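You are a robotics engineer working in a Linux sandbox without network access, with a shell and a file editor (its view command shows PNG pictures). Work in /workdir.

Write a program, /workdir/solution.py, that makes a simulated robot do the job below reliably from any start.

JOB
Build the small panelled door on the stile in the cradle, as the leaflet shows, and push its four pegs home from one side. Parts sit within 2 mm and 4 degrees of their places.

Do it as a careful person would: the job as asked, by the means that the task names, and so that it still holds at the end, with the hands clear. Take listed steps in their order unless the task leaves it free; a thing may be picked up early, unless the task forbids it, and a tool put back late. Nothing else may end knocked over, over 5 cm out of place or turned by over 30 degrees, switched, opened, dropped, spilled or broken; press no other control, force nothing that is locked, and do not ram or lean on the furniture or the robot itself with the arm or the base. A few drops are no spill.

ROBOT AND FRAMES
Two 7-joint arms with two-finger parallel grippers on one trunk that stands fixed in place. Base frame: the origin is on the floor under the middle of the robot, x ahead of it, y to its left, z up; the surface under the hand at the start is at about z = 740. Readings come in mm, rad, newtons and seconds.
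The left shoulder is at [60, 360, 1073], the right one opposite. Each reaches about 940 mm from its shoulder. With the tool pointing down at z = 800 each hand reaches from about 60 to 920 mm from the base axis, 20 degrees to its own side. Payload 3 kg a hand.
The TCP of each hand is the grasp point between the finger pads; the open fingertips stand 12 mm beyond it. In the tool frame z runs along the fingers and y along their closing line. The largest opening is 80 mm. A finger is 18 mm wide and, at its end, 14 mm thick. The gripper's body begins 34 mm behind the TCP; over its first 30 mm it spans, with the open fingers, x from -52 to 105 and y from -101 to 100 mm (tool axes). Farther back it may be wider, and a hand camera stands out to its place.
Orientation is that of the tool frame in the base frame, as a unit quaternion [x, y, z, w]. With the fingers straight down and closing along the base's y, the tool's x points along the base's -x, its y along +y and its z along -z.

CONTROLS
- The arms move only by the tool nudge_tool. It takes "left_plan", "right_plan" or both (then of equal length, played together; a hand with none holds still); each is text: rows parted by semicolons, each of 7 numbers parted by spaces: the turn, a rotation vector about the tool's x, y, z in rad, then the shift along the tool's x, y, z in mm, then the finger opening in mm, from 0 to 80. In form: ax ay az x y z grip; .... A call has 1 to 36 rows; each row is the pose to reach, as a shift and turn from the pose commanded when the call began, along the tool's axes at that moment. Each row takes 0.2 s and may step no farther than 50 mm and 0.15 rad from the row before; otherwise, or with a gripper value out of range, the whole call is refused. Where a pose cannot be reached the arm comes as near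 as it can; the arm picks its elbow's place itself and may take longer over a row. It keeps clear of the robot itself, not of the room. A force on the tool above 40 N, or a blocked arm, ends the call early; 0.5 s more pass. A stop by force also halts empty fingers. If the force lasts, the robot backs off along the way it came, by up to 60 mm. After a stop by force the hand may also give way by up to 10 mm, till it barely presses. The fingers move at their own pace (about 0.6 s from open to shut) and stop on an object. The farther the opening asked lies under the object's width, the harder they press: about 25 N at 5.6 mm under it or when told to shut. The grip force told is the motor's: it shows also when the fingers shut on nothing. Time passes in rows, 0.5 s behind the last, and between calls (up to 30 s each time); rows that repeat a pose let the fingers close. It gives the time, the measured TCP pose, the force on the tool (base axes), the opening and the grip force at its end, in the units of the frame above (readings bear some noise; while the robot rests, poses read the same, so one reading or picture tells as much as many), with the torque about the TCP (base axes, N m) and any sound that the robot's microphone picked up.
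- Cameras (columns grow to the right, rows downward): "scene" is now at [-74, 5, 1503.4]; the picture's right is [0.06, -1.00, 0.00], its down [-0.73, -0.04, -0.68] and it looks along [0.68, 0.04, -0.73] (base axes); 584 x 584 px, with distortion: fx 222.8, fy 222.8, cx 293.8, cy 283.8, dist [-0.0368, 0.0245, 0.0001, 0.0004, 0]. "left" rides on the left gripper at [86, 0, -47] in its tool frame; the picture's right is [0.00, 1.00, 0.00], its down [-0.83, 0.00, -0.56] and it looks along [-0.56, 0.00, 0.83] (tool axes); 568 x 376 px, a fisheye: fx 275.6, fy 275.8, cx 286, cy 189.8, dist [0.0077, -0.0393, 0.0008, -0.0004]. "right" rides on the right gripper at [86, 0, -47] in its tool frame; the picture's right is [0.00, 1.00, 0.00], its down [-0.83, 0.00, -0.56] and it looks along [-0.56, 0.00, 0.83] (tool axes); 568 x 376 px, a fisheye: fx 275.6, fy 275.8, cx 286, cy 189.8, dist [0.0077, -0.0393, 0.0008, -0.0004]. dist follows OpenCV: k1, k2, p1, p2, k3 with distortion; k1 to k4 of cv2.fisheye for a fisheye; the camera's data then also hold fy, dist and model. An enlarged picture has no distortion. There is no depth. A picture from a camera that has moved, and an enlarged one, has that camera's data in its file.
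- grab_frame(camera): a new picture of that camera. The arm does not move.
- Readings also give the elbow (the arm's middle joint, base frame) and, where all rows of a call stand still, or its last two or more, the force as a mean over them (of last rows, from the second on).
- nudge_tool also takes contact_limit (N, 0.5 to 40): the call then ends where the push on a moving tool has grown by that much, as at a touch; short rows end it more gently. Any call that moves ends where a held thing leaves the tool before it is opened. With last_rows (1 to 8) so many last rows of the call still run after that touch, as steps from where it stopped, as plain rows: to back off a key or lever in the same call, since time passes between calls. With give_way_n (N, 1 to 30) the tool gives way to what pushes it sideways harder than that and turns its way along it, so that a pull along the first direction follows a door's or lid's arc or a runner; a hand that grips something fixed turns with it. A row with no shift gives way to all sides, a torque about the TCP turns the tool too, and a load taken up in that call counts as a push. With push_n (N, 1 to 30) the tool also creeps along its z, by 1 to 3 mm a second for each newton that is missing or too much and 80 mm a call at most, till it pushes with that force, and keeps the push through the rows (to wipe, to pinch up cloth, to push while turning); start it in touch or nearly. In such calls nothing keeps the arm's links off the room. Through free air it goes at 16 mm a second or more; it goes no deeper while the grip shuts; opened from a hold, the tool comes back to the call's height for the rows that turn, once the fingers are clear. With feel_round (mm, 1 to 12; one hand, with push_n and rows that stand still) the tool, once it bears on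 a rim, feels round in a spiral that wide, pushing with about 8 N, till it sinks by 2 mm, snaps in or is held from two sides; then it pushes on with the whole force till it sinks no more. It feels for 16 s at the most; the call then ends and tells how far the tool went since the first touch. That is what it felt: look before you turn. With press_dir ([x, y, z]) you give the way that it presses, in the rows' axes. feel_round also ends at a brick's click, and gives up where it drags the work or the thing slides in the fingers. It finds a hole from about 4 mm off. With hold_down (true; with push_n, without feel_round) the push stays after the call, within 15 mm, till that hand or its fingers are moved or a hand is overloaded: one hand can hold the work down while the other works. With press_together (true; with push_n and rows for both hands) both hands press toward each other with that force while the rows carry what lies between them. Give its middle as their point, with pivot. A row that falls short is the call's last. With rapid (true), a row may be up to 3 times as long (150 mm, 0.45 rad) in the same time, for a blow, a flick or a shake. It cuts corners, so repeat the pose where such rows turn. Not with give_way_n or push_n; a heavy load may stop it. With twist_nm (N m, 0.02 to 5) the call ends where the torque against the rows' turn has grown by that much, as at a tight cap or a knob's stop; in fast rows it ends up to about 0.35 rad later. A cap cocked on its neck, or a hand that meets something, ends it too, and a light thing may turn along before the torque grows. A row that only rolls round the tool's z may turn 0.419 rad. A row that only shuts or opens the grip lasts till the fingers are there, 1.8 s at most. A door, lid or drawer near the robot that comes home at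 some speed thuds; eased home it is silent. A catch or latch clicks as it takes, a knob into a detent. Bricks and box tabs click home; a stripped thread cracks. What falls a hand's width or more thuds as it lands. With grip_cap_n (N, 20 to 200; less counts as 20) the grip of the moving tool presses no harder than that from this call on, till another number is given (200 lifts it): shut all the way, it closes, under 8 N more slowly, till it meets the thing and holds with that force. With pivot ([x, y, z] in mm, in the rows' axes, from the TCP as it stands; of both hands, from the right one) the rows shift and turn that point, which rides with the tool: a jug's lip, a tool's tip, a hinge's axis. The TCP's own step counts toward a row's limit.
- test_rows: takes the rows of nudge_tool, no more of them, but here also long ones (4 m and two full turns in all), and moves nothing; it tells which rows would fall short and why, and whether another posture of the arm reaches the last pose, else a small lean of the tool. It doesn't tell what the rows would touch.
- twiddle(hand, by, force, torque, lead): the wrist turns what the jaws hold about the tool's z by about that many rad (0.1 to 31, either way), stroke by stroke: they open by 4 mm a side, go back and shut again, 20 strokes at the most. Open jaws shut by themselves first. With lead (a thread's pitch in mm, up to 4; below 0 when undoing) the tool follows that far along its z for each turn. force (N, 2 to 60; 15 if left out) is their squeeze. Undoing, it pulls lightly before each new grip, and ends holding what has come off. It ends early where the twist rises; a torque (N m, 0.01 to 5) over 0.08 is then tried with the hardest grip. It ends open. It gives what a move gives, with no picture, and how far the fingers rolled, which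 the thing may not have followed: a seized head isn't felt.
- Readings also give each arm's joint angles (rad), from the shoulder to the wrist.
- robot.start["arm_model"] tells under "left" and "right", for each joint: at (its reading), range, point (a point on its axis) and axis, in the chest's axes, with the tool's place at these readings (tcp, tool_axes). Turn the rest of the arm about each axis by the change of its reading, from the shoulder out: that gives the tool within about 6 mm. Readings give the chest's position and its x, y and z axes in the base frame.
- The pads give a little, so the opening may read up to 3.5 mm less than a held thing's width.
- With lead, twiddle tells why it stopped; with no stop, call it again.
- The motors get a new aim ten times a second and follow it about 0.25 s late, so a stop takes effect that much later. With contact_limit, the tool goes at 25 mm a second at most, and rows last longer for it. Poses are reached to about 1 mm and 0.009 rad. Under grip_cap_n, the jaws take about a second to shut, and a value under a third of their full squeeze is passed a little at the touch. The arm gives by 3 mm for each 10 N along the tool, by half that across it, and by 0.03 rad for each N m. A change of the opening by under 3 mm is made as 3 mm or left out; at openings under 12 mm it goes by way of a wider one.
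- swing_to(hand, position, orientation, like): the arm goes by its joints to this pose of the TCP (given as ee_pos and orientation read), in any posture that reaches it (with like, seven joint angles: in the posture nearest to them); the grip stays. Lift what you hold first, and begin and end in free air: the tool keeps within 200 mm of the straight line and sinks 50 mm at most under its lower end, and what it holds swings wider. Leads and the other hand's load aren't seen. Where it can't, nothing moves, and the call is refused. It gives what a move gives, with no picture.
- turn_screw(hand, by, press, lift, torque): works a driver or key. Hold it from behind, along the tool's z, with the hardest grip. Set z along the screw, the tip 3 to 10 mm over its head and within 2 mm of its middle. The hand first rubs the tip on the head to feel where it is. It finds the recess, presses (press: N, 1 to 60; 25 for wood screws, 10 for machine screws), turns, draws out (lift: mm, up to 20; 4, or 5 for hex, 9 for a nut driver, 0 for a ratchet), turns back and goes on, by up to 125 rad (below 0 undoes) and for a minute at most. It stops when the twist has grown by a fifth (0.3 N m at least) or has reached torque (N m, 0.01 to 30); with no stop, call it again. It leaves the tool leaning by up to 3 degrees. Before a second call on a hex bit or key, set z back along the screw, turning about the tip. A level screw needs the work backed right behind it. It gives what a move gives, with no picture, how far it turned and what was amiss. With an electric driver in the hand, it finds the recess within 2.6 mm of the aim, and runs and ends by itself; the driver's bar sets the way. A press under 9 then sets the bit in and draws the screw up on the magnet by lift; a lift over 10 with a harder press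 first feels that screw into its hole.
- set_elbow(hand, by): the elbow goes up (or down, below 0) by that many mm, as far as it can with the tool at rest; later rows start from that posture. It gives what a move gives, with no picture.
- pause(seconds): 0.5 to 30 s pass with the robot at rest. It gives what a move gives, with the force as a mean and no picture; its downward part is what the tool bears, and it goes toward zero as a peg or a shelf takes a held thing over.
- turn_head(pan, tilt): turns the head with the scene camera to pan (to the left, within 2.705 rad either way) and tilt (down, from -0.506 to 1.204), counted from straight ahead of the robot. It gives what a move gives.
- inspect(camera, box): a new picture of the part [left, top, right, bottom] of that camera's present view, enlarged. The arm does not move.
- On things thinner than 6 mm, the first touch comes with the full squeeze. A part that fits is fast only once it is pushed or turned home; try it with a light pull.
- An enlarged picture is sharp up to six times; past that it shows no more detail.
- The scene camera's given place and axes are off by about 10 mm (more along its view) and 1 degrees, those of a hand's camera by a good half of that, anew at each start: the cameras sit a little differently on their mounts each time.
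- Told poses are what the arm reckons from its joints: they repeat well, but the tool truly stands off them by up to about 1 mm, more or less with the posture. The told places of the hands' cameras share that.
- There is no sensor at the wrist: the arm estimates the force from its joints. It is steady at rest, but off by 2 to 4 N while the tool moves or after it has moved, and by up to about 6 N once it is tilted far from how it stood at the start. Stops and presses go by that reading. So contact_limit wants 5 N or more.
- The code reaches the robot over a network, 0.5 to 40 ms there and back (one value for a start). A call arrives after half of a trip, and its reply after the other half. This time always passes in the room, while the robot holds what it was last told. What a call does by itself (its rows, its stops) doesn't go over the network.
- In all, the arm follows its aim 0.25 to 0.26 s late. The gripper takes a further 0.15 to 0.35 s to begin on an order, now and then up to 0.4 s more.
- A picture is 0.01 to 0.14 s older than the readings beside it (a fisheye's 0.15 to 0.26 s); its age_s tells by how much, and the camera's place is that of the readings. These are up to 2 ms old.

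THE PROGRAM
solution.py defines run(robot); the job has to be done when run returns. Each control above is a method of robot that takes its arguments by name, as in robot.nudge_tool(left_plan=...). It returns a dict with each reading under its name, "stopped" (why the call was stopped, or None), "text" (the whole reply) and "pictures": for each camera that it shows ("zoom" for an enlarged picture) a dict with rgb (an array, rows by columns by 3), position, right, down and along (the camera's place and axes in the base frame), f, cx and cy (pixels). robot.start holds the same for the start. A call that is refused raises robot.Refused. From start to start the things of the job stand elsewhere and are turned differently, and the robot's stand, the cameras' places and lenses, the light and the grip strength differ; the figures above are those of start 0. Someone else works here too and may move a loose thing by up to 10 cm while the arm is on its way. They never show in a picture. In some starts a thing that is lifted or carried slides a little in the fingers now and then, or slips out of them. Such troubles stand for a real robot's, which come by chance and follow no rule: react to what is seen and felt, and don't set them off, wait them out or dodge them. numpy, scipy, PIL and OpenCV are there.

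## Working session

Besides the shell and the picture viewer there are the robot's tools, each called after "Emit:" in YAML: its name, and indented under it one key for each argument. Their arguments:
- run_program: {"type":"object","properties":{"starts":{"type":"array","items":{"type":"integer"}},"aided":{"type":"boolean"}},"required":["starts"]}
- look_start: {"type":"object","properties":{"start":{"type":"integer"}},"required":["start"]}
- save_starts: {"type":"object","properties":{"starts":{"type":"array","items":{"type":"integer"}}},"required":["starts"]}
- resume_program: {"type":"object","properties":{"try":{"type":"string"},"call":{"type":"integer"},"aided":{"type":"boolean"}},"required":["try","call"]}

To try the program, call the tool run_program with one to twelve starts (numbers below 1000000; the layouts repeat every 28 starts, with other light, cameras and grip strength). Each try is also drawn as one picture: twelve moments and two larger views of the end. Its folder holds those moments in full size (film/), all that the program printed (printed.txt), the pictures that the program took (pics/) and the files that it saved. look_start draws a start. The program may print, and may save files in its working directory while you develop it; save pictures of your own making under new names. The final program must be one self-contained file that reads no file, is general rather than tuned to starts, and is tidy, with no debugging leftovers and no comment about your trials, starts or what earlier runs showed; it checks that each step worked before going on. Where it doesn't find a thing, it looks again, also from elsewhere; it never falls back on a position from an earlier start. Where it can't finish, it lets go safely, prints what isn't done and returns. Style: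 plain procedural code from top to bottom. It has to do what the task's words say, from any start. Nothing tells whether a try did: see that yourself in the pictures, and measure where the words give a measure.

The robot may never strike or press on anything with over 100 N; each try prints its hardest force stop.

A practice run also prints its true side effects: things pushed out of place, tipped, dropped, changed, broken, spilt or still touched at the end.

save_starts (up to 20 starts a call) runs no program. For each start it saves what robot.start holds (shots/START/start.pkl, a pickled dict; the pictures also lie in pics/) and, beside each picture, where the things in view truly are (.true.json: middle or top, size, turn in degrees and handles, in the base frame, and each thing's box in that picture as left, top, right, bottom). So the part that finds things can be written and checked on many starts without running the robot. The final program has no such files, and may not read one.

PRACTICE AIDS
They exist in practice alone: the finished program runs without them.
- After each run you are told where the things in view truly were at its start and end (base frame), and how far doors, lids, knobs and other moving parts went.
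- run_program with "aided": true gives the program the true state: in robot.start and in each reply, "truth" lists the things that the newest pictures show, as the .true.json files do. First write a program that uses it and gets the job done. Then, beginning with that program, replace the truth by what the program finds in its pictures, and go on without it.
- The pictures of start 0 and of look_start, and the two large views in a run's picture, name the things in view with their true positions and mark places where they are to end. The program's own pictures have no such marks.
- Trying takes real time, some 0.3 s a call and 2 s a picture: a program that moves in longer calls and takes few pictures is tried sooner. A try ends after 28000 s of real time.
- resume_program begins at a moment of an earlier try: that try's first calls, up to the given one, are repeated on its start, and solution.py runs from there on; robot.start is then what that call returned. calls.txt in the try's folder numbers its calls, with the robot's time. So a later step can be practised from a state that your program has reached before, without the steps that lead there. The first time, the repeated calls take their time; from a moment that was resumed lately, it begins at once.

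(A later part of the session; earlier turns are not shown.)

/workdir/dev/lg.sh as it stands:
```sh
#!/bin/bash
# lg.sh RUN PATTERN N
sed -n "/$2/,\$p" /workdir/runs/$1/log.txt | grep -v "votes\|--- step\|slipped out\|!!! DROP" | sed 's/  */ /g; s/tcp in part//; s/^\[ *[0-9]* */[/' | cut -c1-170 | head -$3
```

```bash
cd /workdir && F='grep -v -E "pick_out [a-z0-9 ]*0\.[0-9]* $|gap (left|right) 0.0"'; dev/lg.sh 067_start90 " 328\]" 200 | eval $F | grep -v "refit.*score 0.[78]\|push" | head -26 | cut -c1-140; echo; dev/lg.sh 067_start91 "DROP top" 200 | eval $F | head -30| cut -c1-150
```

```text
[359] SEATED rail 3 right end rail [0.36 0.3 0.26] jig [ 789.54 -120.59 740.34 -0.01]
[363] take rail 2 end rail left w 40.0 skew 0  [-8.6 0. -1.5] z [ 0.5 0.02 -0.87] from None
[373] gap left 39.8
[386] insert rail 2 left end rail left short 0 z [ 0.87 -0.01 -0.49]
[418] SEATED rail 2 left end rail [-0.04 0.28 0.09] jig [ 789.8 -120.58 740.34 -0.03]
[421] take near panel panel right w 14.0 skew 0  [ 0. -22. 32.] z [-0. 0. -1.] from None
[432] gap right 13.4
[438] DROP near panel [ 790. -184. 1042.]
[866] !!! not found: near panel
[1292] !!! not found: near panel
[1537] pick_out near panel 0.54 [ 898.32 -247.89 830.87]
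[1537] take far panel panel right w 14.0 skew -12  [ 0. 22. 32.] z [-0. 0. -1.] from None
[1543] refit v31 near panel score 0.21 n [205] moved [ 0. 0. -0. 0. 0. 0.] at [ 898.9 -247.5 830.3] views [0.53] [0.4]
[1543] !!! the near panel has moved
[1783] pick_out near panel 0.67 [ 790.43 -182.94 868.21]
[1783] take near panel panel right w 14.0 skew 0  [ 0. -22. 32.] z [ 0. 0. -1.] from None
[1793] gap right 13.6
[1799] insert near panel right panel right short 0 z [-0. 0. -1.]
[1810] refit v34 near panel score 0.58 n [404, 514] moved [-0.3 -6.3 -1.4 10.7 0.2 0.2] at [ 790.9 -189.4 1040.6] views [0.09 0.13] [1.1 0.6
[1810] !!! the near panel has slid in the jaws
[1811] gap right 13.4
[1815] insert near panel right panel right short 16 z [-0. -0.18 -0.98]
[1826] refit v35 near panel score 0.61 n [403, 282] moved [ 0.5 2.1 -3.1 0.2 -0.3 -0.5] at [ 790.2 -181.7 1040.1] views [0.13 0.14] [0.5 0.4
[1835] refit v36 near panel score 0.62 n [393, 365] moved [ 0.2 -1.1 2. -0.6 -0. 0.1] at [ 791.1 -184.8 1015. ] views [0.12 0.15] [1. 0.4] g
[1844] refit v37 near panel score 0.67 n [395, 361] moved [-0. -0.2 -0.9 1. 0.1 -0. ] at [ 790.3 -183.3 1012.1] views [0.11 0.15] [1.1 0.5] 
[1853] refit v38 near panel score 0.69 n [398, 364] moved [ 0.4 -0.4 1. -0.9 0. 0.1] at [ 790.9 -183.6 1013.7] views [0.13 0.15] [1.1 0.5] g

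[648] DROP top stile [ 507. 23. 1080.]
[649] TEXT nudge_tool heard: thud
[683] pick_out top stile 0.69 [445.85 59.78 758.83]
[683] take top stile stile left w 22.0 skew 0  [ 0. -0. -3.] z [ 0.14 -0. -0.99] from None
[688] refit v40 top stile score 0.84 n [173] moved [-0.3 -0.3 -0.3 -0. -0.8 0. ] at [446. 59.4 759.2] views [0.67] [0.8]
[692] gap left 22.0
[696] refit v41 top stile score 0.82 n [68] moved [-1. 1.4 -2.7 0. -1.8 -0. ] at [446.5 59.9 821.8] views [0.64] [0.7] gap 22.0
[702] insert top stile top stile left short 0 z [ 0.04 0. -1. ]
[716] refit v42 top stile score 0.72 n [66, 349] moved [ 0.7 0.2 -0.3 -0.1 4.2 0.2] at [ 789.7 79.8 1005.1] views [0.56 0.57] [0.3 1. ] gap 22.0
[727] refit v43 top stile score 0.63 n [64, 273] moved [-0. 0.6 -1.3 0. 1. -0.1] at [789.9 81.1 975.3] views [0.41 0.55] [0.2 0.9] gap 22.0
[738] refit v44 top stile score 0.61 n [65, 273] moved [ 0.1 0.1 0. -0.2 0.1 -0.4] at [790.6 80.2 974.4] views [0.43 0.56] [0.4 0.9] gap 22.0
[740] push left asked 36.7 went 1.9 limit 8 False F [-0.3 0.5 -1. ]
[751] refit v45 top stile score 0.64 n [64, 273] moved [ 0. -0.1 0. 0.1 0.2 0.3] at [790. 80.4 976.8] views [0.42 0.55] [0.5 0.8] gap 22.0
[762] refit v46 top stile score 0.62 n [65, 272] moved [ 0.2 -0.1 0.1 -0. 0. 0.2] at [790.1 80.5 974.4] views [0.43 0.56] [0.5 0.8] gap 22.0
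[765] push left asked 37.3 went 2.7 limit 8 False F [ 1.1 -0.5 0.3]
[776] refit v47 top stile score 0.62 n [65, 274] moved [-0.3 -0.1 0.3 -0. -0.2 -0. ] at [790. 81.3 976.8] views [0.41 0.55] [0.4 0.7] gap 22.0
[787] refit v48 top stile score 0.64 n [66, 273] moved [ 0.3 -0.2 -0.4 -0. 0.2 0.1] at [789.1 80.3 974.3] views [0.46 0.56] [0.4 0.7] gap 22.0
[798] refit v49 top stile score 0.64 n [65, 273] moved [-0.1 0.1 0.1 0.1 0. -0.1] at [790.2 79.7 974.5] views [0.43 0.56] [0.5 0.8] gap 22.0
[801] push left asked 37.5 went 2.9 limit 8 False F [0.2 0. 0.5]
[802] !!! the top stile would not go in
[803] gap left 22.0
[807] insert top stile top stile left short 0 z [ 0.12 -0. -0.99]
[820] refit v50 top stile score 0.64 n [66, 315] moved [ 0.5 -0.6 -0.4 -0.2 0.7 -0.1] at [ 789.3 79.3 1004.8] views [0.45 0.6 ] [0.3 0.3] gap 22.0
[831] refit v51 top stile score 0.55 n [65, 295] moved [ 0.8 -1.4 -0.5 -0.1 2.9 0.2] at [789.1 78.4 974.8] views [0.42 0.59] [0.5 1. ] gap 22.0
[842] refit v52 top stile score 0.52 n [63, 289] moved [ 0.5 -1.1 -0.3 0. 0.9 -0.2] at [789.1 79.1 974.1] views [0.43 0.59] [0.6 0.9] gap 22.0
[853] refit v53 top stile score 0.50 n [64, 287] moved [-0.1 0.1 -0.1 0. 1.1 0. ] at [789.8 80.1 974.5] views [0.45 0.6 ] [0.4 0.9] gap 22.0
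[855] push left asked 37.1 went 1.0 limit 8 False F [0. 0. 0.1]
[866] refit v54 top stile score 0.55 n [64, 292] moved [-0.3 -1. 0.3 0. -0.9 0.3] at [790.3 79. 976.7] views [0.45 0.59] [0.4 0.8] gap 22.0
[877] refit v55 top stile score 0.49 n [64, 288] moved [ 0.1 0.1 -0.3 -0. 0.8 -0.3] at [789.2 80.3 974.5] views [0.43 0.6 ] [0.5 0.9] gap 22.0
[888] refit v56 top stile score 0.52 n [61, 286] moved [ 1.3 -1.4 -0.2 -0. -0.1 -0.2] at [788.9 78.8 974.4] views [0.44 0.59] [0.5 0.8] gap 22.0
```

```bash
cd /workdir && F='grep -v -E "gap (left|right) 0.0"'; dev/lg.sh 067_start98 "DROP near" 5 | eval $F; echo; dev/lg.sh 067_start100 "DROP top" 12 | eval $F | cut -c1-150; echo; dev/lg.sh 067_start88 "DROP peg 4" 20 | eval $F | tr '\n' ' ' | sed 's/pick_out peg 4//g'; echo; echo; dev/lg.sh 067_start89 "DROP far" 24 | eval $F
```

```text
[445] DROP near panel [ 789. -82. 1044.]
[446] TEXT nudge_tool heard: thud
[479] pick_out near panel 0.55 

[1091] DROP top stile [ 789. 30. 1004.]
[1127] pick_out top stile 0.50 
[1156] pick_out top stile 0.38 
[1186] pick_out top stile 0.47 
[1216] pick_out top stile 0.41 
[1246] pick_out top stile 0.47 
[1276] pick_out top stile 0.45 
[1307] pick_out top stile 0.46 
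[1339] pick_out top stile 0.47 
[1368] pick_out top stile 0.38 

[727] DROP peg 4 [ 600. -171. 816.] [762]  0.41  [794]  0.00  [824]  0.00  [856]  0.37  [885]  0.30  [916]  0.00  [946]  0.37  [977]  0.40  [1009]  0.00  [1039]  0.00  [1071]  0.36  [1100]  0.33  [1131]  0.00  [1161]  0.38  [1161] !!! not found: peg 4 [1192]  0.40  [1224]  0.00  

[416] DROP far panel [ 571. -170. 910.]
[417] TEXT nudge_tool heard: thud
[451] pick_out far panel 0.37 
[481] pick_out far panel 0.60 [ 395.28 -100.3 747.76]
[481] scoop far panel right 90 [ 395.26 -100.07 747.35] [ 0.91 -0.42] [ 0.12 0.24 -0.96]
[489] refit v26 far panel score 0.64 n [523] moved [ 0.1 0.1 0.1 0.1 0.3 -0.7] at [ 395.4 -100. 747.2] views [0.51] [1.8]
[491] push left asked 16.0 went 15.0 limit 11 True F [-1.4 -0.7 2.3]
[497] refit v27 far panel score 0.20 n [386] moved [ 0. -0. 0. 0. -0. 0.] at [393. -98.9 755.4] views [0.41] [0.8]
[500] !!! the far panel did not tip up into the jaws
[533] pick_out far panel 0.69 [ 394.47 -101.16 747.56]
[533] scoop far panel right 90 [ 394.3 -101.12 747.93] [ 0.92 -0.4 ] [ 0.1 0.25 -0.96]
[541] refit v28 far panel score 0.63 n [522] moved [-0.4 0. -0.1 -0. -0.2 0.8] at [ 394.4 -101.1 747.5] views [0.5] [0.8]
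[543] push left asked 16.0 went 16.1 limit 11 True F [-1.3 1.4 2.1]
[549] refit v29 far panel score 0.21 n [389] moved [ 0. -0. 0. -0. -0. -0.] at [ 392.1 -100.1 755.4] views [0.38] [0.9]
[552] !!! the far panel did not tip up into the jaws
[584] pick_out far panel 0.67 [393.84 -99.47 747.31]
[584] scoop far panel right 90 [393.62 -99.36 747.86] [ 0.94 -0.35] [ 0.08 0.25 -0.96]
```

```bash
cd /workdir; ls; wc -l src/*.py; cat build.sh; cat src/80_job.py
```

```text
build.sh
data
dev
keep
pics
runs
shots
solution.py
src
start0
    86 src/10_geometry.py
   178 src/20_shapes.py
    48 src/25_door.py
   174 src/30_arm.py
   151 src/40_motion.py
   205 src/50_seeing.py
   237 src/55_finding.py
   353 src/60_planning.py
   176 src/65_looking.py
   293 src/70_handling.py
   131 src/75_joining.py
   138 src/80_job.py
  2170 total
#!/bin/bash
cd /workdir
if [ "$1" = final ]; then cat src/*.py > solution.py; else cat src/*.py dev/draw.py dev/debug.py $@ > solution.py; fi
python3 -c "import ast;ast.parse(open('solution.py').read())"
# ---------------------------------------------------------------- the job

RAILS = {'rail %d' % k: 'rail' for k in (1, 2, 3)}
PROUD = {'panel': 2, 'stile': 1.1, 'peg': 1.1}      # a part that stands farther out of its seat is pressed home
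EARLY = ('right end rail', 'lower left peg', 'lower right peg')     # these leave more room for the rest
SHORT = {'panel': (0, 8, 16, 24), 'peg': (0, 3, 6, 10)}     # how early the jaws may let go where they have no room


def lying_on(name):
    """The loose parts that are in the way of lifting this one."""
    group = wedge_of(name) or [name]
    return [other for other in loose() if other not in group
            and any(reaches_into(low, other, range(8, 60, 8)) > 0 and pose_of(other)[2, 3] > pose_of(low)[2, 3] for low in group)]


def clear_way(robot, kind, goals):
    """Where no part of this kind can be gripped: puts aside what lies on one or hems it in, scoops it up or pushes it into the open."""
    for name in loose(kind):
        for other in lying_on(name):
            return put_aside(robot, (lying_on(other) or [other])[0])
        plan = plan_scoop(name)
        if plan:
            return scoop(robot, name, plan)
        others = [other for other in loose() if other != name and things[other]['kind'] not in ('panel', 'peg')]
        for other in others:
            if plan_pick(name, ways_in(name, goals), [other])[1]:
                return put_aside(robot, other)
        aside = resting_places(name) if kind == 'peg' else []
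        if aside and plan_pick(name, ways_in(name, aside))[1]:
            put_aside(robot, name)
            raise Setback('the %s had to be laid down for a new grip' % name)
        plan = plan_shove(name, goals + aside[:12])
        if plan:
            return shove(robot, name, plan)
        for other in others:
            if reaches_into(name, other) > -50 and plan_pick(other, ways_in(other, resting_places(other)))[1]:
                put_aside(robot, other)
                raise Setback('the %s had to make room' % other)
    things[loose(kind)[0]]['lost'] = not in_block(loose(kind)[0])
    raise Setback('there is no grip on the %s' % kind)


def fit_next(robot, kind):
    """Fits one loose part of this kind, or first clears the way for it."""
    goals = [goal_for(joint, short) for joint in JOINTS for short in SHORT.get(kind, [0])
             if JOINTS[joint][0] == kind and joint not in fitted() and entered(goal_for(joint, short), 2)]
    due = [goal for goal in goals if goal['joint'] in EARLY] or goals
    later = [dict(goal, cost=goal['cost'] + 3) for goal in goals if 'upper' in goal['joint'] and due is not goals]
    free = [part for name in loose(kind) if not lying_on(name) for part in wedge_of(name) or [name]]
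    if carried() and carried() not in loose(kind):
        put_aside(robot, carried())
    elif carried() or pick_up(robot, free, due) or (later and pick_up(robot, free, later)):
        insert(robot, carried(), bring(robot, carried(), due + later))
    else:
        clear_way(robot, kind, due)


def find_lost(robot, name):
    """Looks for a part in the joint at which it was last known, then round that place."""
    last = pose_of(name)
    for joint in JOINTS:
        if JOINTS[joint][0] == things[name]['kind'] and joint not in fitted():
            missing, aside, _ = misfit(name, joint)
            if aside < 6 and missing < JOINTS[joint][4] + 15:
                hand = 'right' if 'right' in joint else 'left'
                face_door(robot, hand, carry(seat_of(joint), shape_of(name)['corners']))
                try:
                    return measure_joint(robot, name, joint, [hand], min(missing, JOINTS[joint][4] / 3))
                except Setback:
                    set_pose(name, last)
    thing = things.pop(name)
    try:
        find_parts(robot, {name: RAILS.get(name, thing['kind'])}, last[:3, 3] * [1, 1, 0] + (BENCH + 30) * Z)
    finally:
        things.setdefault(name, thing)


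def next_step(robot):
    """Does what is due next; tells whether there was anything left to do."""
    busy = [hand for hand in HANDS if held_by(hand)]
    for hand in busy:
        set_jaws(robot, hand, 0)
        check_hold(held_by(hand)[0])
    riders = [name for name in things if things[name].get('rides')]
    lost = [name for name in things if things[name].get('lost')]
    proud = [name for name in fitted().values()
             if things[name]['proud'] > PROUD.get(things[name]['kind'], 1.5) and things[name].get('pressed', 0) < 3]
    kinds = [kind for kind, *_ in JOINTS.values() if loose(kind)]
    if not set(RAILS) <= set(things):
        things.clear()
        views = find_jig(robot)
        find_parts(robot, RAILS, carry(pose_of('jig'), (-10, 330, 20)), views)
    elif busy and (things[carried()].pop('awkward', False) or len(busy) > 1):
        set_down(robot, things[carried()]['hand'])
    elif riders:
        put_aside(robot, riders[0])
    elif lost and not busy:
        find_lost(robot, lost[0])
    elif proud and not busy:
        things[proud[0]]['pressed'] = things[proud[0]].get('pressed', 0) + 1
        press_home(robot, proud[0])
    elif kinds:
        fit_next(robot, kinds[0])
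    elif not all(things[name]['inspected'] for name in fitted().values()):
        inspect_door(robot)
    else:
        return False
    return True


def leave(robot):
    """Sets down what is still held and takes both hands clear."""
    for hand in HANDS * 3:
        try:
            if held_by(hand):
                set_down(robot, hand)
            rest(robot, hand)
        except Setback as setback:
            print(setback)


def run(robot):
    set_up_arms(robot.start)
    setbacks = []
    for _ in range(100):
        try:
            if not next_step(robot):
                break
        except Setback as setback:
            print(setback)
            setbacks.append(str(setback))
            if setbacks.count(setbacks[-1]) > 3:
                break
            if carried() and setbacks[-2:] == [str(setback)] * 2:
                things[carried()]['awkward'] = True
    leave(robot)
    undone = [joint for joint in JOINTS if joint not in fitted() or not things[fitted()[joint]]['seated']]
    print('not in place: ' + ', '.join(undone) if undone else 'the door is built and pegged')
```

```bash
cd /workdir; cat src/70_handling.py src/75_joining.py
```

```text
# ---------------------------------------------------------------- handling a part

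def check_hold(name):
    """Raises a setback if the jaws have lost the part."""
    hand = things[name]['hand']
    for held in held_by(hand):
        things[held]['width'] = arms[hand]['gap']
        if arms[hand]['gap'] < 2.5:
            let_go(held, lost=True)
    if not held_by(hand):
        raise Setback('the %s slipped out of the jaws' % name)


def release(robot, hand):
    """Opens the jaws a little and backs out."""
    for name in held_by(hand):
        let_go(name)
    set_jaws(robot, hand, max(arms[hand]['gap'] + PLAY + 1, 13))
    glide(robot, hand, arms[hand]['aim'] @ shift(z=-45), 8)


def lift_askew(robot, hand, normal, stroke):
    """Draws a part that is pinched askew out of its slot: leaning against the pinch, so that it does not wedge."""
    aim = arms[hand]['aim']
    lean = frame(p=3 * np.sign(normal @ aim[:3, 2]) * normal) @ aim
    glide(robot, hand, lean)
    glide(robot, hand, frame(p=stroke) @ lean, 15)
    glide(robot, hand, frame(p=stroke * 1.1) @ lean, grip_cap_n=200)


def check_neighbours(view, name):
    """Raises a setback if the view shows that another loose part has left its place."""
    for other in set(loose()) & set(standing()) - {name}:
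        votes = support([view], other)
        if len(votes) > 150 and votes.mean() < .3:
            things[other]['lost'] = refit([view], other, None, 4, 4) < SEEN
            raise Setback('the %s has moved' % other)


def close_in(robot, name, plan):
    """Looks at the part from close by and shuts the jaws on it, where it lies or in the other hand."""
    hand, thing, giver = plan['hand'], things[name], things[name].get('hand')
    set_jaws(robot, hand, plan['width'] + PLAY + abs(plan['skew']) / 3)
    travel(robot, hand, plan['posture'])
    expected = pose_of(name)
    view = look(robot, hand, None, corners_of(name))
    if giver:
        check_hold(name)
    if refit([view], name, slides(name) if giver else None, 2.5 if giver else 2) < SEEN + .15 * bool(thing.get('rides')):
        thing['lost'] = not giver
        if thing.get('rides'):
            things[carried()]['awkward'] = True
        raise Setback('the %s is not where it was' % name)
    if max(apart(expected, pose_of(name))) > 6:
        raise Setback('the %s has moved' % name)
    if not giver:
        check_neighbours(view, name)
    target = as_told(hand, pose_of(name) @ plan['tool'] @ shift(z=3) @ spin(X, plan['skew']) @ shift(z=-3))
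    glide(robot, hand, target @ shift(z=-45), grip_cap_n=20 if plan['skew'] else 200)
    if not glide(robot, hand, target, 4, contact_limit=10):
        glide(robot, hand, target @ shift(z=-STAND_OFF))
        thing['failed'] = thing.get('failed', []) + [plan['tool']]
        raise Setback('the hand met something on its way to the %s' % name)
    set_jaws(robot, hand, 0)
    if not -4.5 < arms[hand]['gap'] - plan['width'] < 2 + abs(plan['skew']) / 3:
        release(robot, hand)
        thing['failed'] = thing.get('failed', []) + [plan['tool']]
        raise Setback('the jaws did not close on the %s' % name)
    thing.update(pose=pose_of(name), hand=hand, grip=inv(plan['tool']), rides=False, failed=[])


def lift(robot, name, plan):
    """Takes a part from where it lies. What is wedged in it rides along."""
    hand, stroke, wedge = plan['hand'], way_out(name), wedge_of(name)
    rest(robot, OTHER[hand])
    close_in(robot, name, plan)
    tool = things[name]['pose'] @ plan['tool']
    for rider in set(wedge) - {name}:
        things[rider].update(grip=inv(tool) @ pose_of(rider), hand=hand, rides=wedge)
    if plan['skew']:
        lift_askew(robot, hand, tool[:3, 1], stroke)
    else:
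        glide(robot, hand, frame(p=stroke) @ arms[hand]['aim'], 5)
    study_grip(robot, name)
    between_pads = depth_inside(carry(tool_of(hand), PADS)[:, None], obstacles(set(things) - {name})) > 0
    by_its_end = norm(plan['tool'][:3, 3]) > 100 and pose_of(name)[0, 3] < pose_of('jig')[0, 3]
    if by_its_end:
        push(robot, hand, -X, 70, 10)
    if by_its_end or (between_pads.mean() < .3 and things[name]['kind'] != 'peg'):
        push(robot, hand, -Z, norm(stroke), 8)
        release(robot, hand)
        raise Setback('the %s had to be put down for a better grip' % name)
    if wedge:
        raise Setback('the %s sticks to another rail' % name)


def lever_apart(robot, name, wedge):
    """With each of two wedged rails in a hand: folds them together till a shoulder levers the tenon out."""
    hand, host = things[name]['hand'], wedge[wedge[0] == name]
    arm, lever = arms[hand], lever_of(wedge)
    own, other = (pose_of(rail)[:3, 2] * np.sign(pose_of(rail)[:3, 2] @ lever) for rail in (name, host))
    axis, hinge = unit(np.cross(own, other)), frame(p=hinge_of(wedge)[:3, 3])
    folded = hinge @ spin(axis, max(0, np.degrees(np.arccos(own @ other)) - 31)) @ inv(hinge) @ arm['aim']
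    glide(robot, hand, folded, 2)
    way, shoulder = unit((arms[OTHER[hand]]['pose'] - folded)[:3, 3]), frame(p=14 * (own + other)) @ hinge
    for _ in range(4):
        peak = 0
        for step in range(1, 30):
            glide(robot, hand, frame(p=way * 2 * step) @ shoulder @ spin(axis, min(2 * step, 16)) @ inv(shoulder) @ folded, 1.5)
            peak = max(peak, norm(arm['force']))
            if peak > 36 or norm(arm['force']) < peak - 6:
                break
        glide(robot, hand, folded, 3)
        free = push(robot, hand, -way, 35, 12)
        if free:
            break
    slipped = [rail for rail in wedge if arms[things[rail]['hand']]['gap'] < 2.5]
    if slipped or not free:
        rider = (slipped or [name])[0]
        keeper = OTHER[things[rider]['hand']]
        release(robot, OTHER[keeper])
        things[rider].update(grip=inv(tool_of(keeper)) @ pose_of(rider), hand=keeper, rides=wedge)
        raise Setback('the rails would not come apart')


def hand_over(robot, name, goals):
    """The free hand takes a part from the other one, or takes it off the rail that it sticks to."""
    giver, taker, wedge = things[name]['hand'], OTHER[things[name]['hand']], things[name].get('rides')
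    plan = not held_by(taker) and plan_hand_over(name, goals)
    if not plan:
        things[carried()]['awkward'] = True
        raise Setback('there is no way to pass on the %s' % name)
    rest(robot, taker)
    travel(robot, giver, plan['offer'])
    if wedge and study_grip(robot, carried()) > 10:
        raise Setback('the rails have turned in the jaws')
    close_in(robot, name, plan)
    if wedge:
        lever_apart(robot, name, wedge)
    else:
        release(robot, giver)
    rest(robot, giver)
    study_grip(robot, name)


def study_grip(robot, name):
    """Measures how the part sits in the hand, and tells how far it has slid. A rail also shows its groove and hole well from here."""
    hand, before, kind = (things[name][key] for key in ('hand', 'grip', 'kind'))
    view = look(robot, hand, None, corners_of(name))
    check_hold(name)
    seen, after = refit([view], name, slides(name)) > SEEN, things[name]['grip']
    for rider in set(held_by(hand)) - {name}:
        things[rider]['grip'] = after @ inv(before) @ things[rider]['grip']
    if seen and 'rail' in name:
        weigh_rails([view], [name])
    if things[name]['kind'] != kind:
        raise Setback('the %s is of the other kind' % name)
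    return largest_gap(name, before, after)


def pick_up(robot, names, goals):
    """Picks up the part that is easiest to bring to one of the goals; tells whether there was one."""
    plans = {name: plan_pick(name, ways_in(name, goals)) for name in names}
    name = min(plans, key=lambda name: plans[name][0], default=None)
    if name and plans[name][1]:
        lift(robot, name, plans[name][1])
    return bool(carried())


def bring(robot, name, goals):
    """Passes a held part on until a hand can carry it before one of the goals. Returns that goal."""
    thing, goals = things[name], ways_in(name, goals)
    for _ in range(4):
        hand = thing['hand']
        _, goal, posture = plan_placing(name, hand, inv(thing['grip']), goals, held_costs(name, goals, .8))
        if goal:
            rest(robot, OTHER[hand])
            travel(robot, hand, posture)
            thing['grip'] = thing['grip'] @ inv(goal['turn'])
            return dict(goal, pose=goal['pose'] @ inv(goal['turn']))
        hand_over(robot, name, goals)
    thing['awkward'] = True
    raise Setback('there is no way to bring the %s to its place' % name)


def put_fingertips(robot, name, plan):
    """Brings shut fingertips to just before their spot at a part. Returns the pose to be told for that spot."""
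    hand, before = plan['hand'], pose_of(name)
    rest(robot, OTHER[hand])
    set_jaws(robot, hand, 0)
    travel(robot, hand, plan['posture'])
    view = look(robot, hand, None, corners_of(name))
    if things[name].get('joint'):
        settle([view])
    elif refit([view], name, None, 1, 1) < SEEN:
        things[name]['lost'] = True
        raise Setback('the %s is not where it was' % name)
    touch = as_told(hand, frame(p=(pose_of(name) - before)[:3, 3] * [1, 1, 0]) @ plan['tool'])
    glide(robot, hand, frame(p=-plan['way'] * 6) @ touch, 8, contact_limit=15)
    return touch


def shove(robot, name, plan):
    """Slides a lying part along with the shut fingertips, from behind or pressed on its top."""
    hand, stroke, before = plan['hand'], plan['stroke'], pose_of(name)
    arm, touch = arms[hand], put_fingertips(robot, name, plan)
    glide(robot, hand, touch, 1.5, contact_limit=8)
    if plan['on_top']:
        legs = int(np.ceil(norm(stroke) / 70))
        for _ in range(legs):
            glide(robot, hand, frame(p=stroke / legs) @ arm['aim'], 2, push_n=5, press_dir=(-Z @ touch[:3, :3]).tolist())
    else:
        push(robot, hand, unit(stroke), norm(stroke), 8)
    glide(robot, hand, frame(p=45 * Z - 5 * unit(stroke)) @ arm['aim'], 8)
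    view = look(robot, hand, None, corners_of(name) + stroke)
    things[name]['lost'] = refit([view], name, skids(name, stroke)) < SEEN
    if largest_gap(name, before, pose_of(name)) < 4:
        raise Setback('the %s was not seen to slide' % name)


def scoop(robot, name, plan):
    """Takes up a panel that lies flat: one hand presses an end down, the other stands it up by the raised end and grips it."""
    hand, presser, thing = plan['hand'], OTHER[plan['hand']], things[name]
    touch = put_fingertips(robot, name, plan['press'])
    push(robot, presser, -Z, 16, 11)
    set_pose(name, laid_flat(name, pose_of(name) @ plan['turn']) @ tipped_up(13))
    set_jaws(robot, hand, SCOOP_OPENING)
    travel(robot, hand, plan['posture'])
    rocked = refit([look(robot, hand, None, corners_of(name))], name) > SEEN and pose_of(name)[2, 2] > .17
    flat = laid_flat(name, pose_of(name) @ inv(tipped_up(13)))
    path = as_told(hand, flat @ scoop_path(plan['roll']))
    for T in path[:-1] if rocked else ():
        glide(robot, hand, T, 4, contact_limit=8, grip_cap_n=20)
    set_jaws(robot, hand, 0)
    glide(robot, presser, touch @ shift(z=-STAND_OFF), 8)
    if arms[hand]['gap'] < 2.5:
        thing['lost'] = True
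        glide(robot, hand, shift(z=60) @ arms[hand]['aim'])
        raise Setback('the %s did not tip up into the jaws' % name)
    rest(robot, presser)
    thing.update(hand=hand, grip=inv(scoop_path(plan['roll'])[-1]) @ tipped_up(56))
    glide(robot, hand, path[-1], 6)
    glide(robot, hand, shift(z=60) @ path[-1], 5, grip_cap_n=200)
    study_grip(robot, name)


def free_spots(name):
    """Places on the bench before the board, clear of the other parts, the nearest first."""
    spots = carry(pose_of('jig'), grid([-265], np.arange(-360, 361, 90), [0]))
    room = -depth_inside(spots[:, None], obstacles([name, 'jig']))
    return spots[np.argsort(norm(spots - pose_of(name)[:3, 3], axis=1) + 10 * np.maximum(0, 170 - room))][:3]


def resting_places(name):
    """Goals at which a part lies flat on the bench."""
    sides = (0, 180) if things[name]['kind'] == 'peg' else (-90, 90)
    lying = [spin(Z, yaw) @ spin(Y, side) for yaw, side in grid(np.arange(0, 180, 30), sides)]
    height = carry(lying[0], shape_of(name)['corners'])[:, 2].max()
    return [dict(pose=frame(p=spot + height * Z) @ T, way=-Z, depth=20, cost=k / 2) for k, spot in enumerate(free_spots(name)) for T in lying]


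def put_aside(robot, name):
    """Lays a part down in the open."""
    goals = resting_places(name)
    if things[name].get('rides'):
        hand_over(robot, name, ways_in(name, goals))
    if not carried() and not pick_up(robot, [name], goals):
        raise Setback('there is no grip on the %s' % name)
    goal, hand = bring(robot, name, goals), things[name]['hand']
    view = look(robot, hand, None, corners_of(name))
    check_hold(name)
    refit([view], name, slides(name))
    glide(robot, hand, as_told(hand, shift(z=5) @ goal['pose'] @ inv(things[name]['grip'])), 8, contact_limit=15)
    push(robot, hand, -Z, 8, 8)
    release(robot, hand)
    things[name]['lost'] = refit([look(robot, hand, None, corners_of(name))], name, None, 3, 3) < SEEN


def set_down(robot, hand):
    """Lowers what a hand holds onto the bench however it hangs in the jaws, and lets go."""
    names = held_by(hand)
    T = frame(p=free_spots(names[0])[0]) @ DOWN
    corners = np.concatenate([carry(things[name]['grip'], shape_of(name)['corners']) for name in names] + [[12 * Z]])
    rest(robot, OTHER[hand])
    cost, posture = best_posture(hand, [shift(z=corners[:, 2].max() + 40) @ T], obstacles(names))
    if np.isfinite(cost):
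        travel(robot, hand, posture)
    push(robot, hand, -Z, carry(tool_of(hand), corners)[:, 2].min() - BENCH + 10, 10)
    for name in names:
        let_go(name, lost=True)
    release(robot, hand)


# ---------------------------------------------------------------- making the joints

def post_watcher(robot, name, goal):
    """Takes the free hand to where its camera sees the joint from another side; returns the hands that see it."""
    hand, kind = things[name]['hand'], things[name]['kind']
    poses = [frame(p=-goal['way'] * (goal['depth'] + 5) * k) @ goal['pose'] for k in (1, .5, 0)]
    tools = [T @ inv(things[name]['grip']) for T in poses]
    points = carry(poses[0], grid((4, 12, 20), (-3, 3), (-3, 3))) if kind == 'peg' else carry(poses[1], shape_of(name)['skin'][::4])
    azimuth = {'panel': 20, 'stile': 20, 'peg': 70}.get(kind, 55) * SIDE[hand]
    closing = tools[0][:3, 1] if kind == 'peg' else None     # a peg's tilt between the pads shows only along this line
    for distance in (270, 340, 420):
        posture = viewpoint(OTHER[hand], points, azimuth, 28, distance, tools + [tools[-1] @ shift(z=-45)], closing)
        if posture is not None:
            set_jaws(robot, OTHER[hand], 80)
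            travel(robot, OTHER[hand], posture)
            return hand, OTHER[hand]
    return hand,


def look_at_joint(robot, name, way, eyes):
    """Views of a part, with close ones of the end that goes in."""
    part = corners_of(name)
    end = part[part @ way > (part @ way).max() - 8]
    spots = [end.mean(0) + grid(*[(-30, 30)] * 3)]
    if things[name]['kind'] == 'stile':
        spots = [spots[0] + pose_of(name)[:3, 1] * y for y in (-120, 120)]
    return [look(robot, hand, None, part, *spots) for hand in eyes]


def line_up(robot, name, goal, eyes):
    """Brings the part to just before its joint, by sight."""
    hand = things[name]['hand']
    for attempt in range(6):
        views = look_at_joint(robot, name, goal['way'], eyes)
        check_hold(name)
        if refit(views, name, slides(name)) < SEEN:
            raise Setback('the %s is not seen in the hand' % name)
        target = goal_for(goal['joint'], goal['short'] + goal['depth'] + 5)['pose']
        if 'rail' in name and not attempt:
            weigh_rails(views, [name])
            if things[name]['kind'] != JOINTS[goal['joint']][0] or apart(pose_of(name), target)[1] > 90:
                raise Setback('the grooves of the %s do not suit this joint' % name)
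        if things[name]['kind'] == 'peg':
            set_pose(name, pose_of(name) @ spin(X, -np.degrees(untwist(inv(target) @ pose_of(name))[3])))
        if np.isinf(held_costs(name, [goal_for(goal['joint'], goal['short'])], -1)[0]):
            raise Setback('the %s has slid in the jaws' % name)
        error = largest_gap(name, pose_of(name), target)
        if glide(robot, hand, target @ inv(pose_of(name)) @ arms[hand]['aim'], 6, contact_limit=15) and error < 1.2 + .2 * attempt:
            return
    raise Setback('the %s would not line up' % name)


def measure_joint(robot, name, joint, eyes, missing):
    """Looks whether a part that was let go stands in the joint, and how far it stands proud."""
    thing, way, depth = things[name], way_into(joint), JOINTS[joint][4]
    thing.update(joint=joint, lost=False, inspected=thing['kind'] == 'panel', proud=max(0, missing))
    thing['pose'] = frame(p=-way * thing['proud']) @ seat_of(joint)
    inward = way @ thing['pose'][:3, :3]
    changes = frame(p=inward * (thing['proud'] - np.arange(0, depth, .7))[:, None])
    views = look_at_joint(robot, name, way, eyes)
    if refit(views, name, changes, .4 + abs(inward), 2 if thing['kind'] == 'peg' else .5) < SEEN:
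        thing.update(joint=None, lost=True)
        raise Setback('the %s does not stand in its joint' % name)
    proud, aside, degrees = misfit(name, joint)
    thing.update(proud=max(0, proud), seated=max(proud, aside) < 2 and degrees < (6 if thing['kind'] == 'peg' else 4))


def insert(robot, name, goal):
    """Pushes the held part into its joint and lets go."""
    hand, joint, way = things[name]['hand'], goal['joint'], goal['way']
    eyes, level = post_watcher(robot, name, goal), things[name]['kind'] == 'peg'
    for aside in (0, 1.2, -1.2):
        line_up(robot, name, goal, eyes)
        if aside:
            glide(robot, hand, frame(p=aside * unit(np.cross(way, arms[hand]['aim'][:3, 1]))) @ arms[hand]['aim'])
        for force in (8, 22):
            missing = misfit(name, joint)[0] - goal['short']
            if force == 8 or (missing > 1 and entered(goal, missing)):
                push(robot, hand, way, missing + (1.5 if level else force / 2.5) * (not goal['short']), force)
                check_hold(name)
            if arms[hand]['hindered']:
                rest(robot, OTHER[hand])
                eyes = [hand]
        missing = misfit(name, joint)[0] - goal['short']
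        if entered(goal, missing) and (missing < 4 or missing < goal['depth'] / 2 < 20):
            release(robot, hand)
            return measure_joint(robot, name, joint, eyes, missing + goal['short'] * level)
        glide(robot, hand, frame(p=-way * (goal['depth'] + 8 - missing)) @ arms[hand]['aim'], 3)
    raise Setback('the %s would not go in' % name)


def press_home(robot, name):
    """Presses with shut fingertips on a part that stands proud of its seat."""
    joint, kind = things[name]['joint'], things[name]['kind']
    way, missing, T = way_into(joint), things[name]['proud'], pose_of(name)
    spot = T[:3, 3] + way * ((corners_of(name) - T[:3, 3]) @ way).min()
    if kind == 'stile':
        spot += T[:3, 1] * np.clip(-8000 * T[:3, 1] @ way, -100, 100)
    side = unit(np.cross(way, (.3, .9, .1)))
    plan = plan_touch(name, frame(np.c_[np.cross(side, way), side, way], spot), range(0, 360, 15), way * missing)
    if not plan:
        raise Setback('the %s cannot be pressed home' % name)
    hand, touch = plan['hand'], put_fingertips(robot, name, plan)
    push(robot, hand, way, missing + (9 if kind == 'peg' else 22), 28)
    glide(robot, hand, frame(p=-way * 45) @ touch, 8)
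    measure_joint(robot, name, joint, [hand], 0)


def face_door(robot, hand, points):
    """Takes a hand to where its camera sees these points of the door from the front and from its own side."""
    rest(robot, OTHER[hand])
    for distance in (230, 300, 380):
        posture = viewpoint(hand, points, -50 * SIDE[hand], 22, distance)
        if posture is not None:
            set_jaws(robot, hand, 80)
            return travel(robot, hand, posture)
    raise Setback('the %s hand has no view of the door' % hand)


def inspect_door(robot):
    """Measures the frame and the pegs once more, each from its own side. A closed frame holds the panels in place."""
    for hand in HANDS:
        joints = [joint for joint in fitted() if OTHER[hand] not in joint and not things[fitted()[joint]].get('inspected')]
        if joints:
            face_door(robot, hand, np.array([seat_of(joint)[:3, 3] for joint in joints]))
        for joint in joints:
            name = fitted()[joint]
            measure_joint(robot, name, joint, [hand], things[name]['proud'])
            things[name]['inspected'] = True
```

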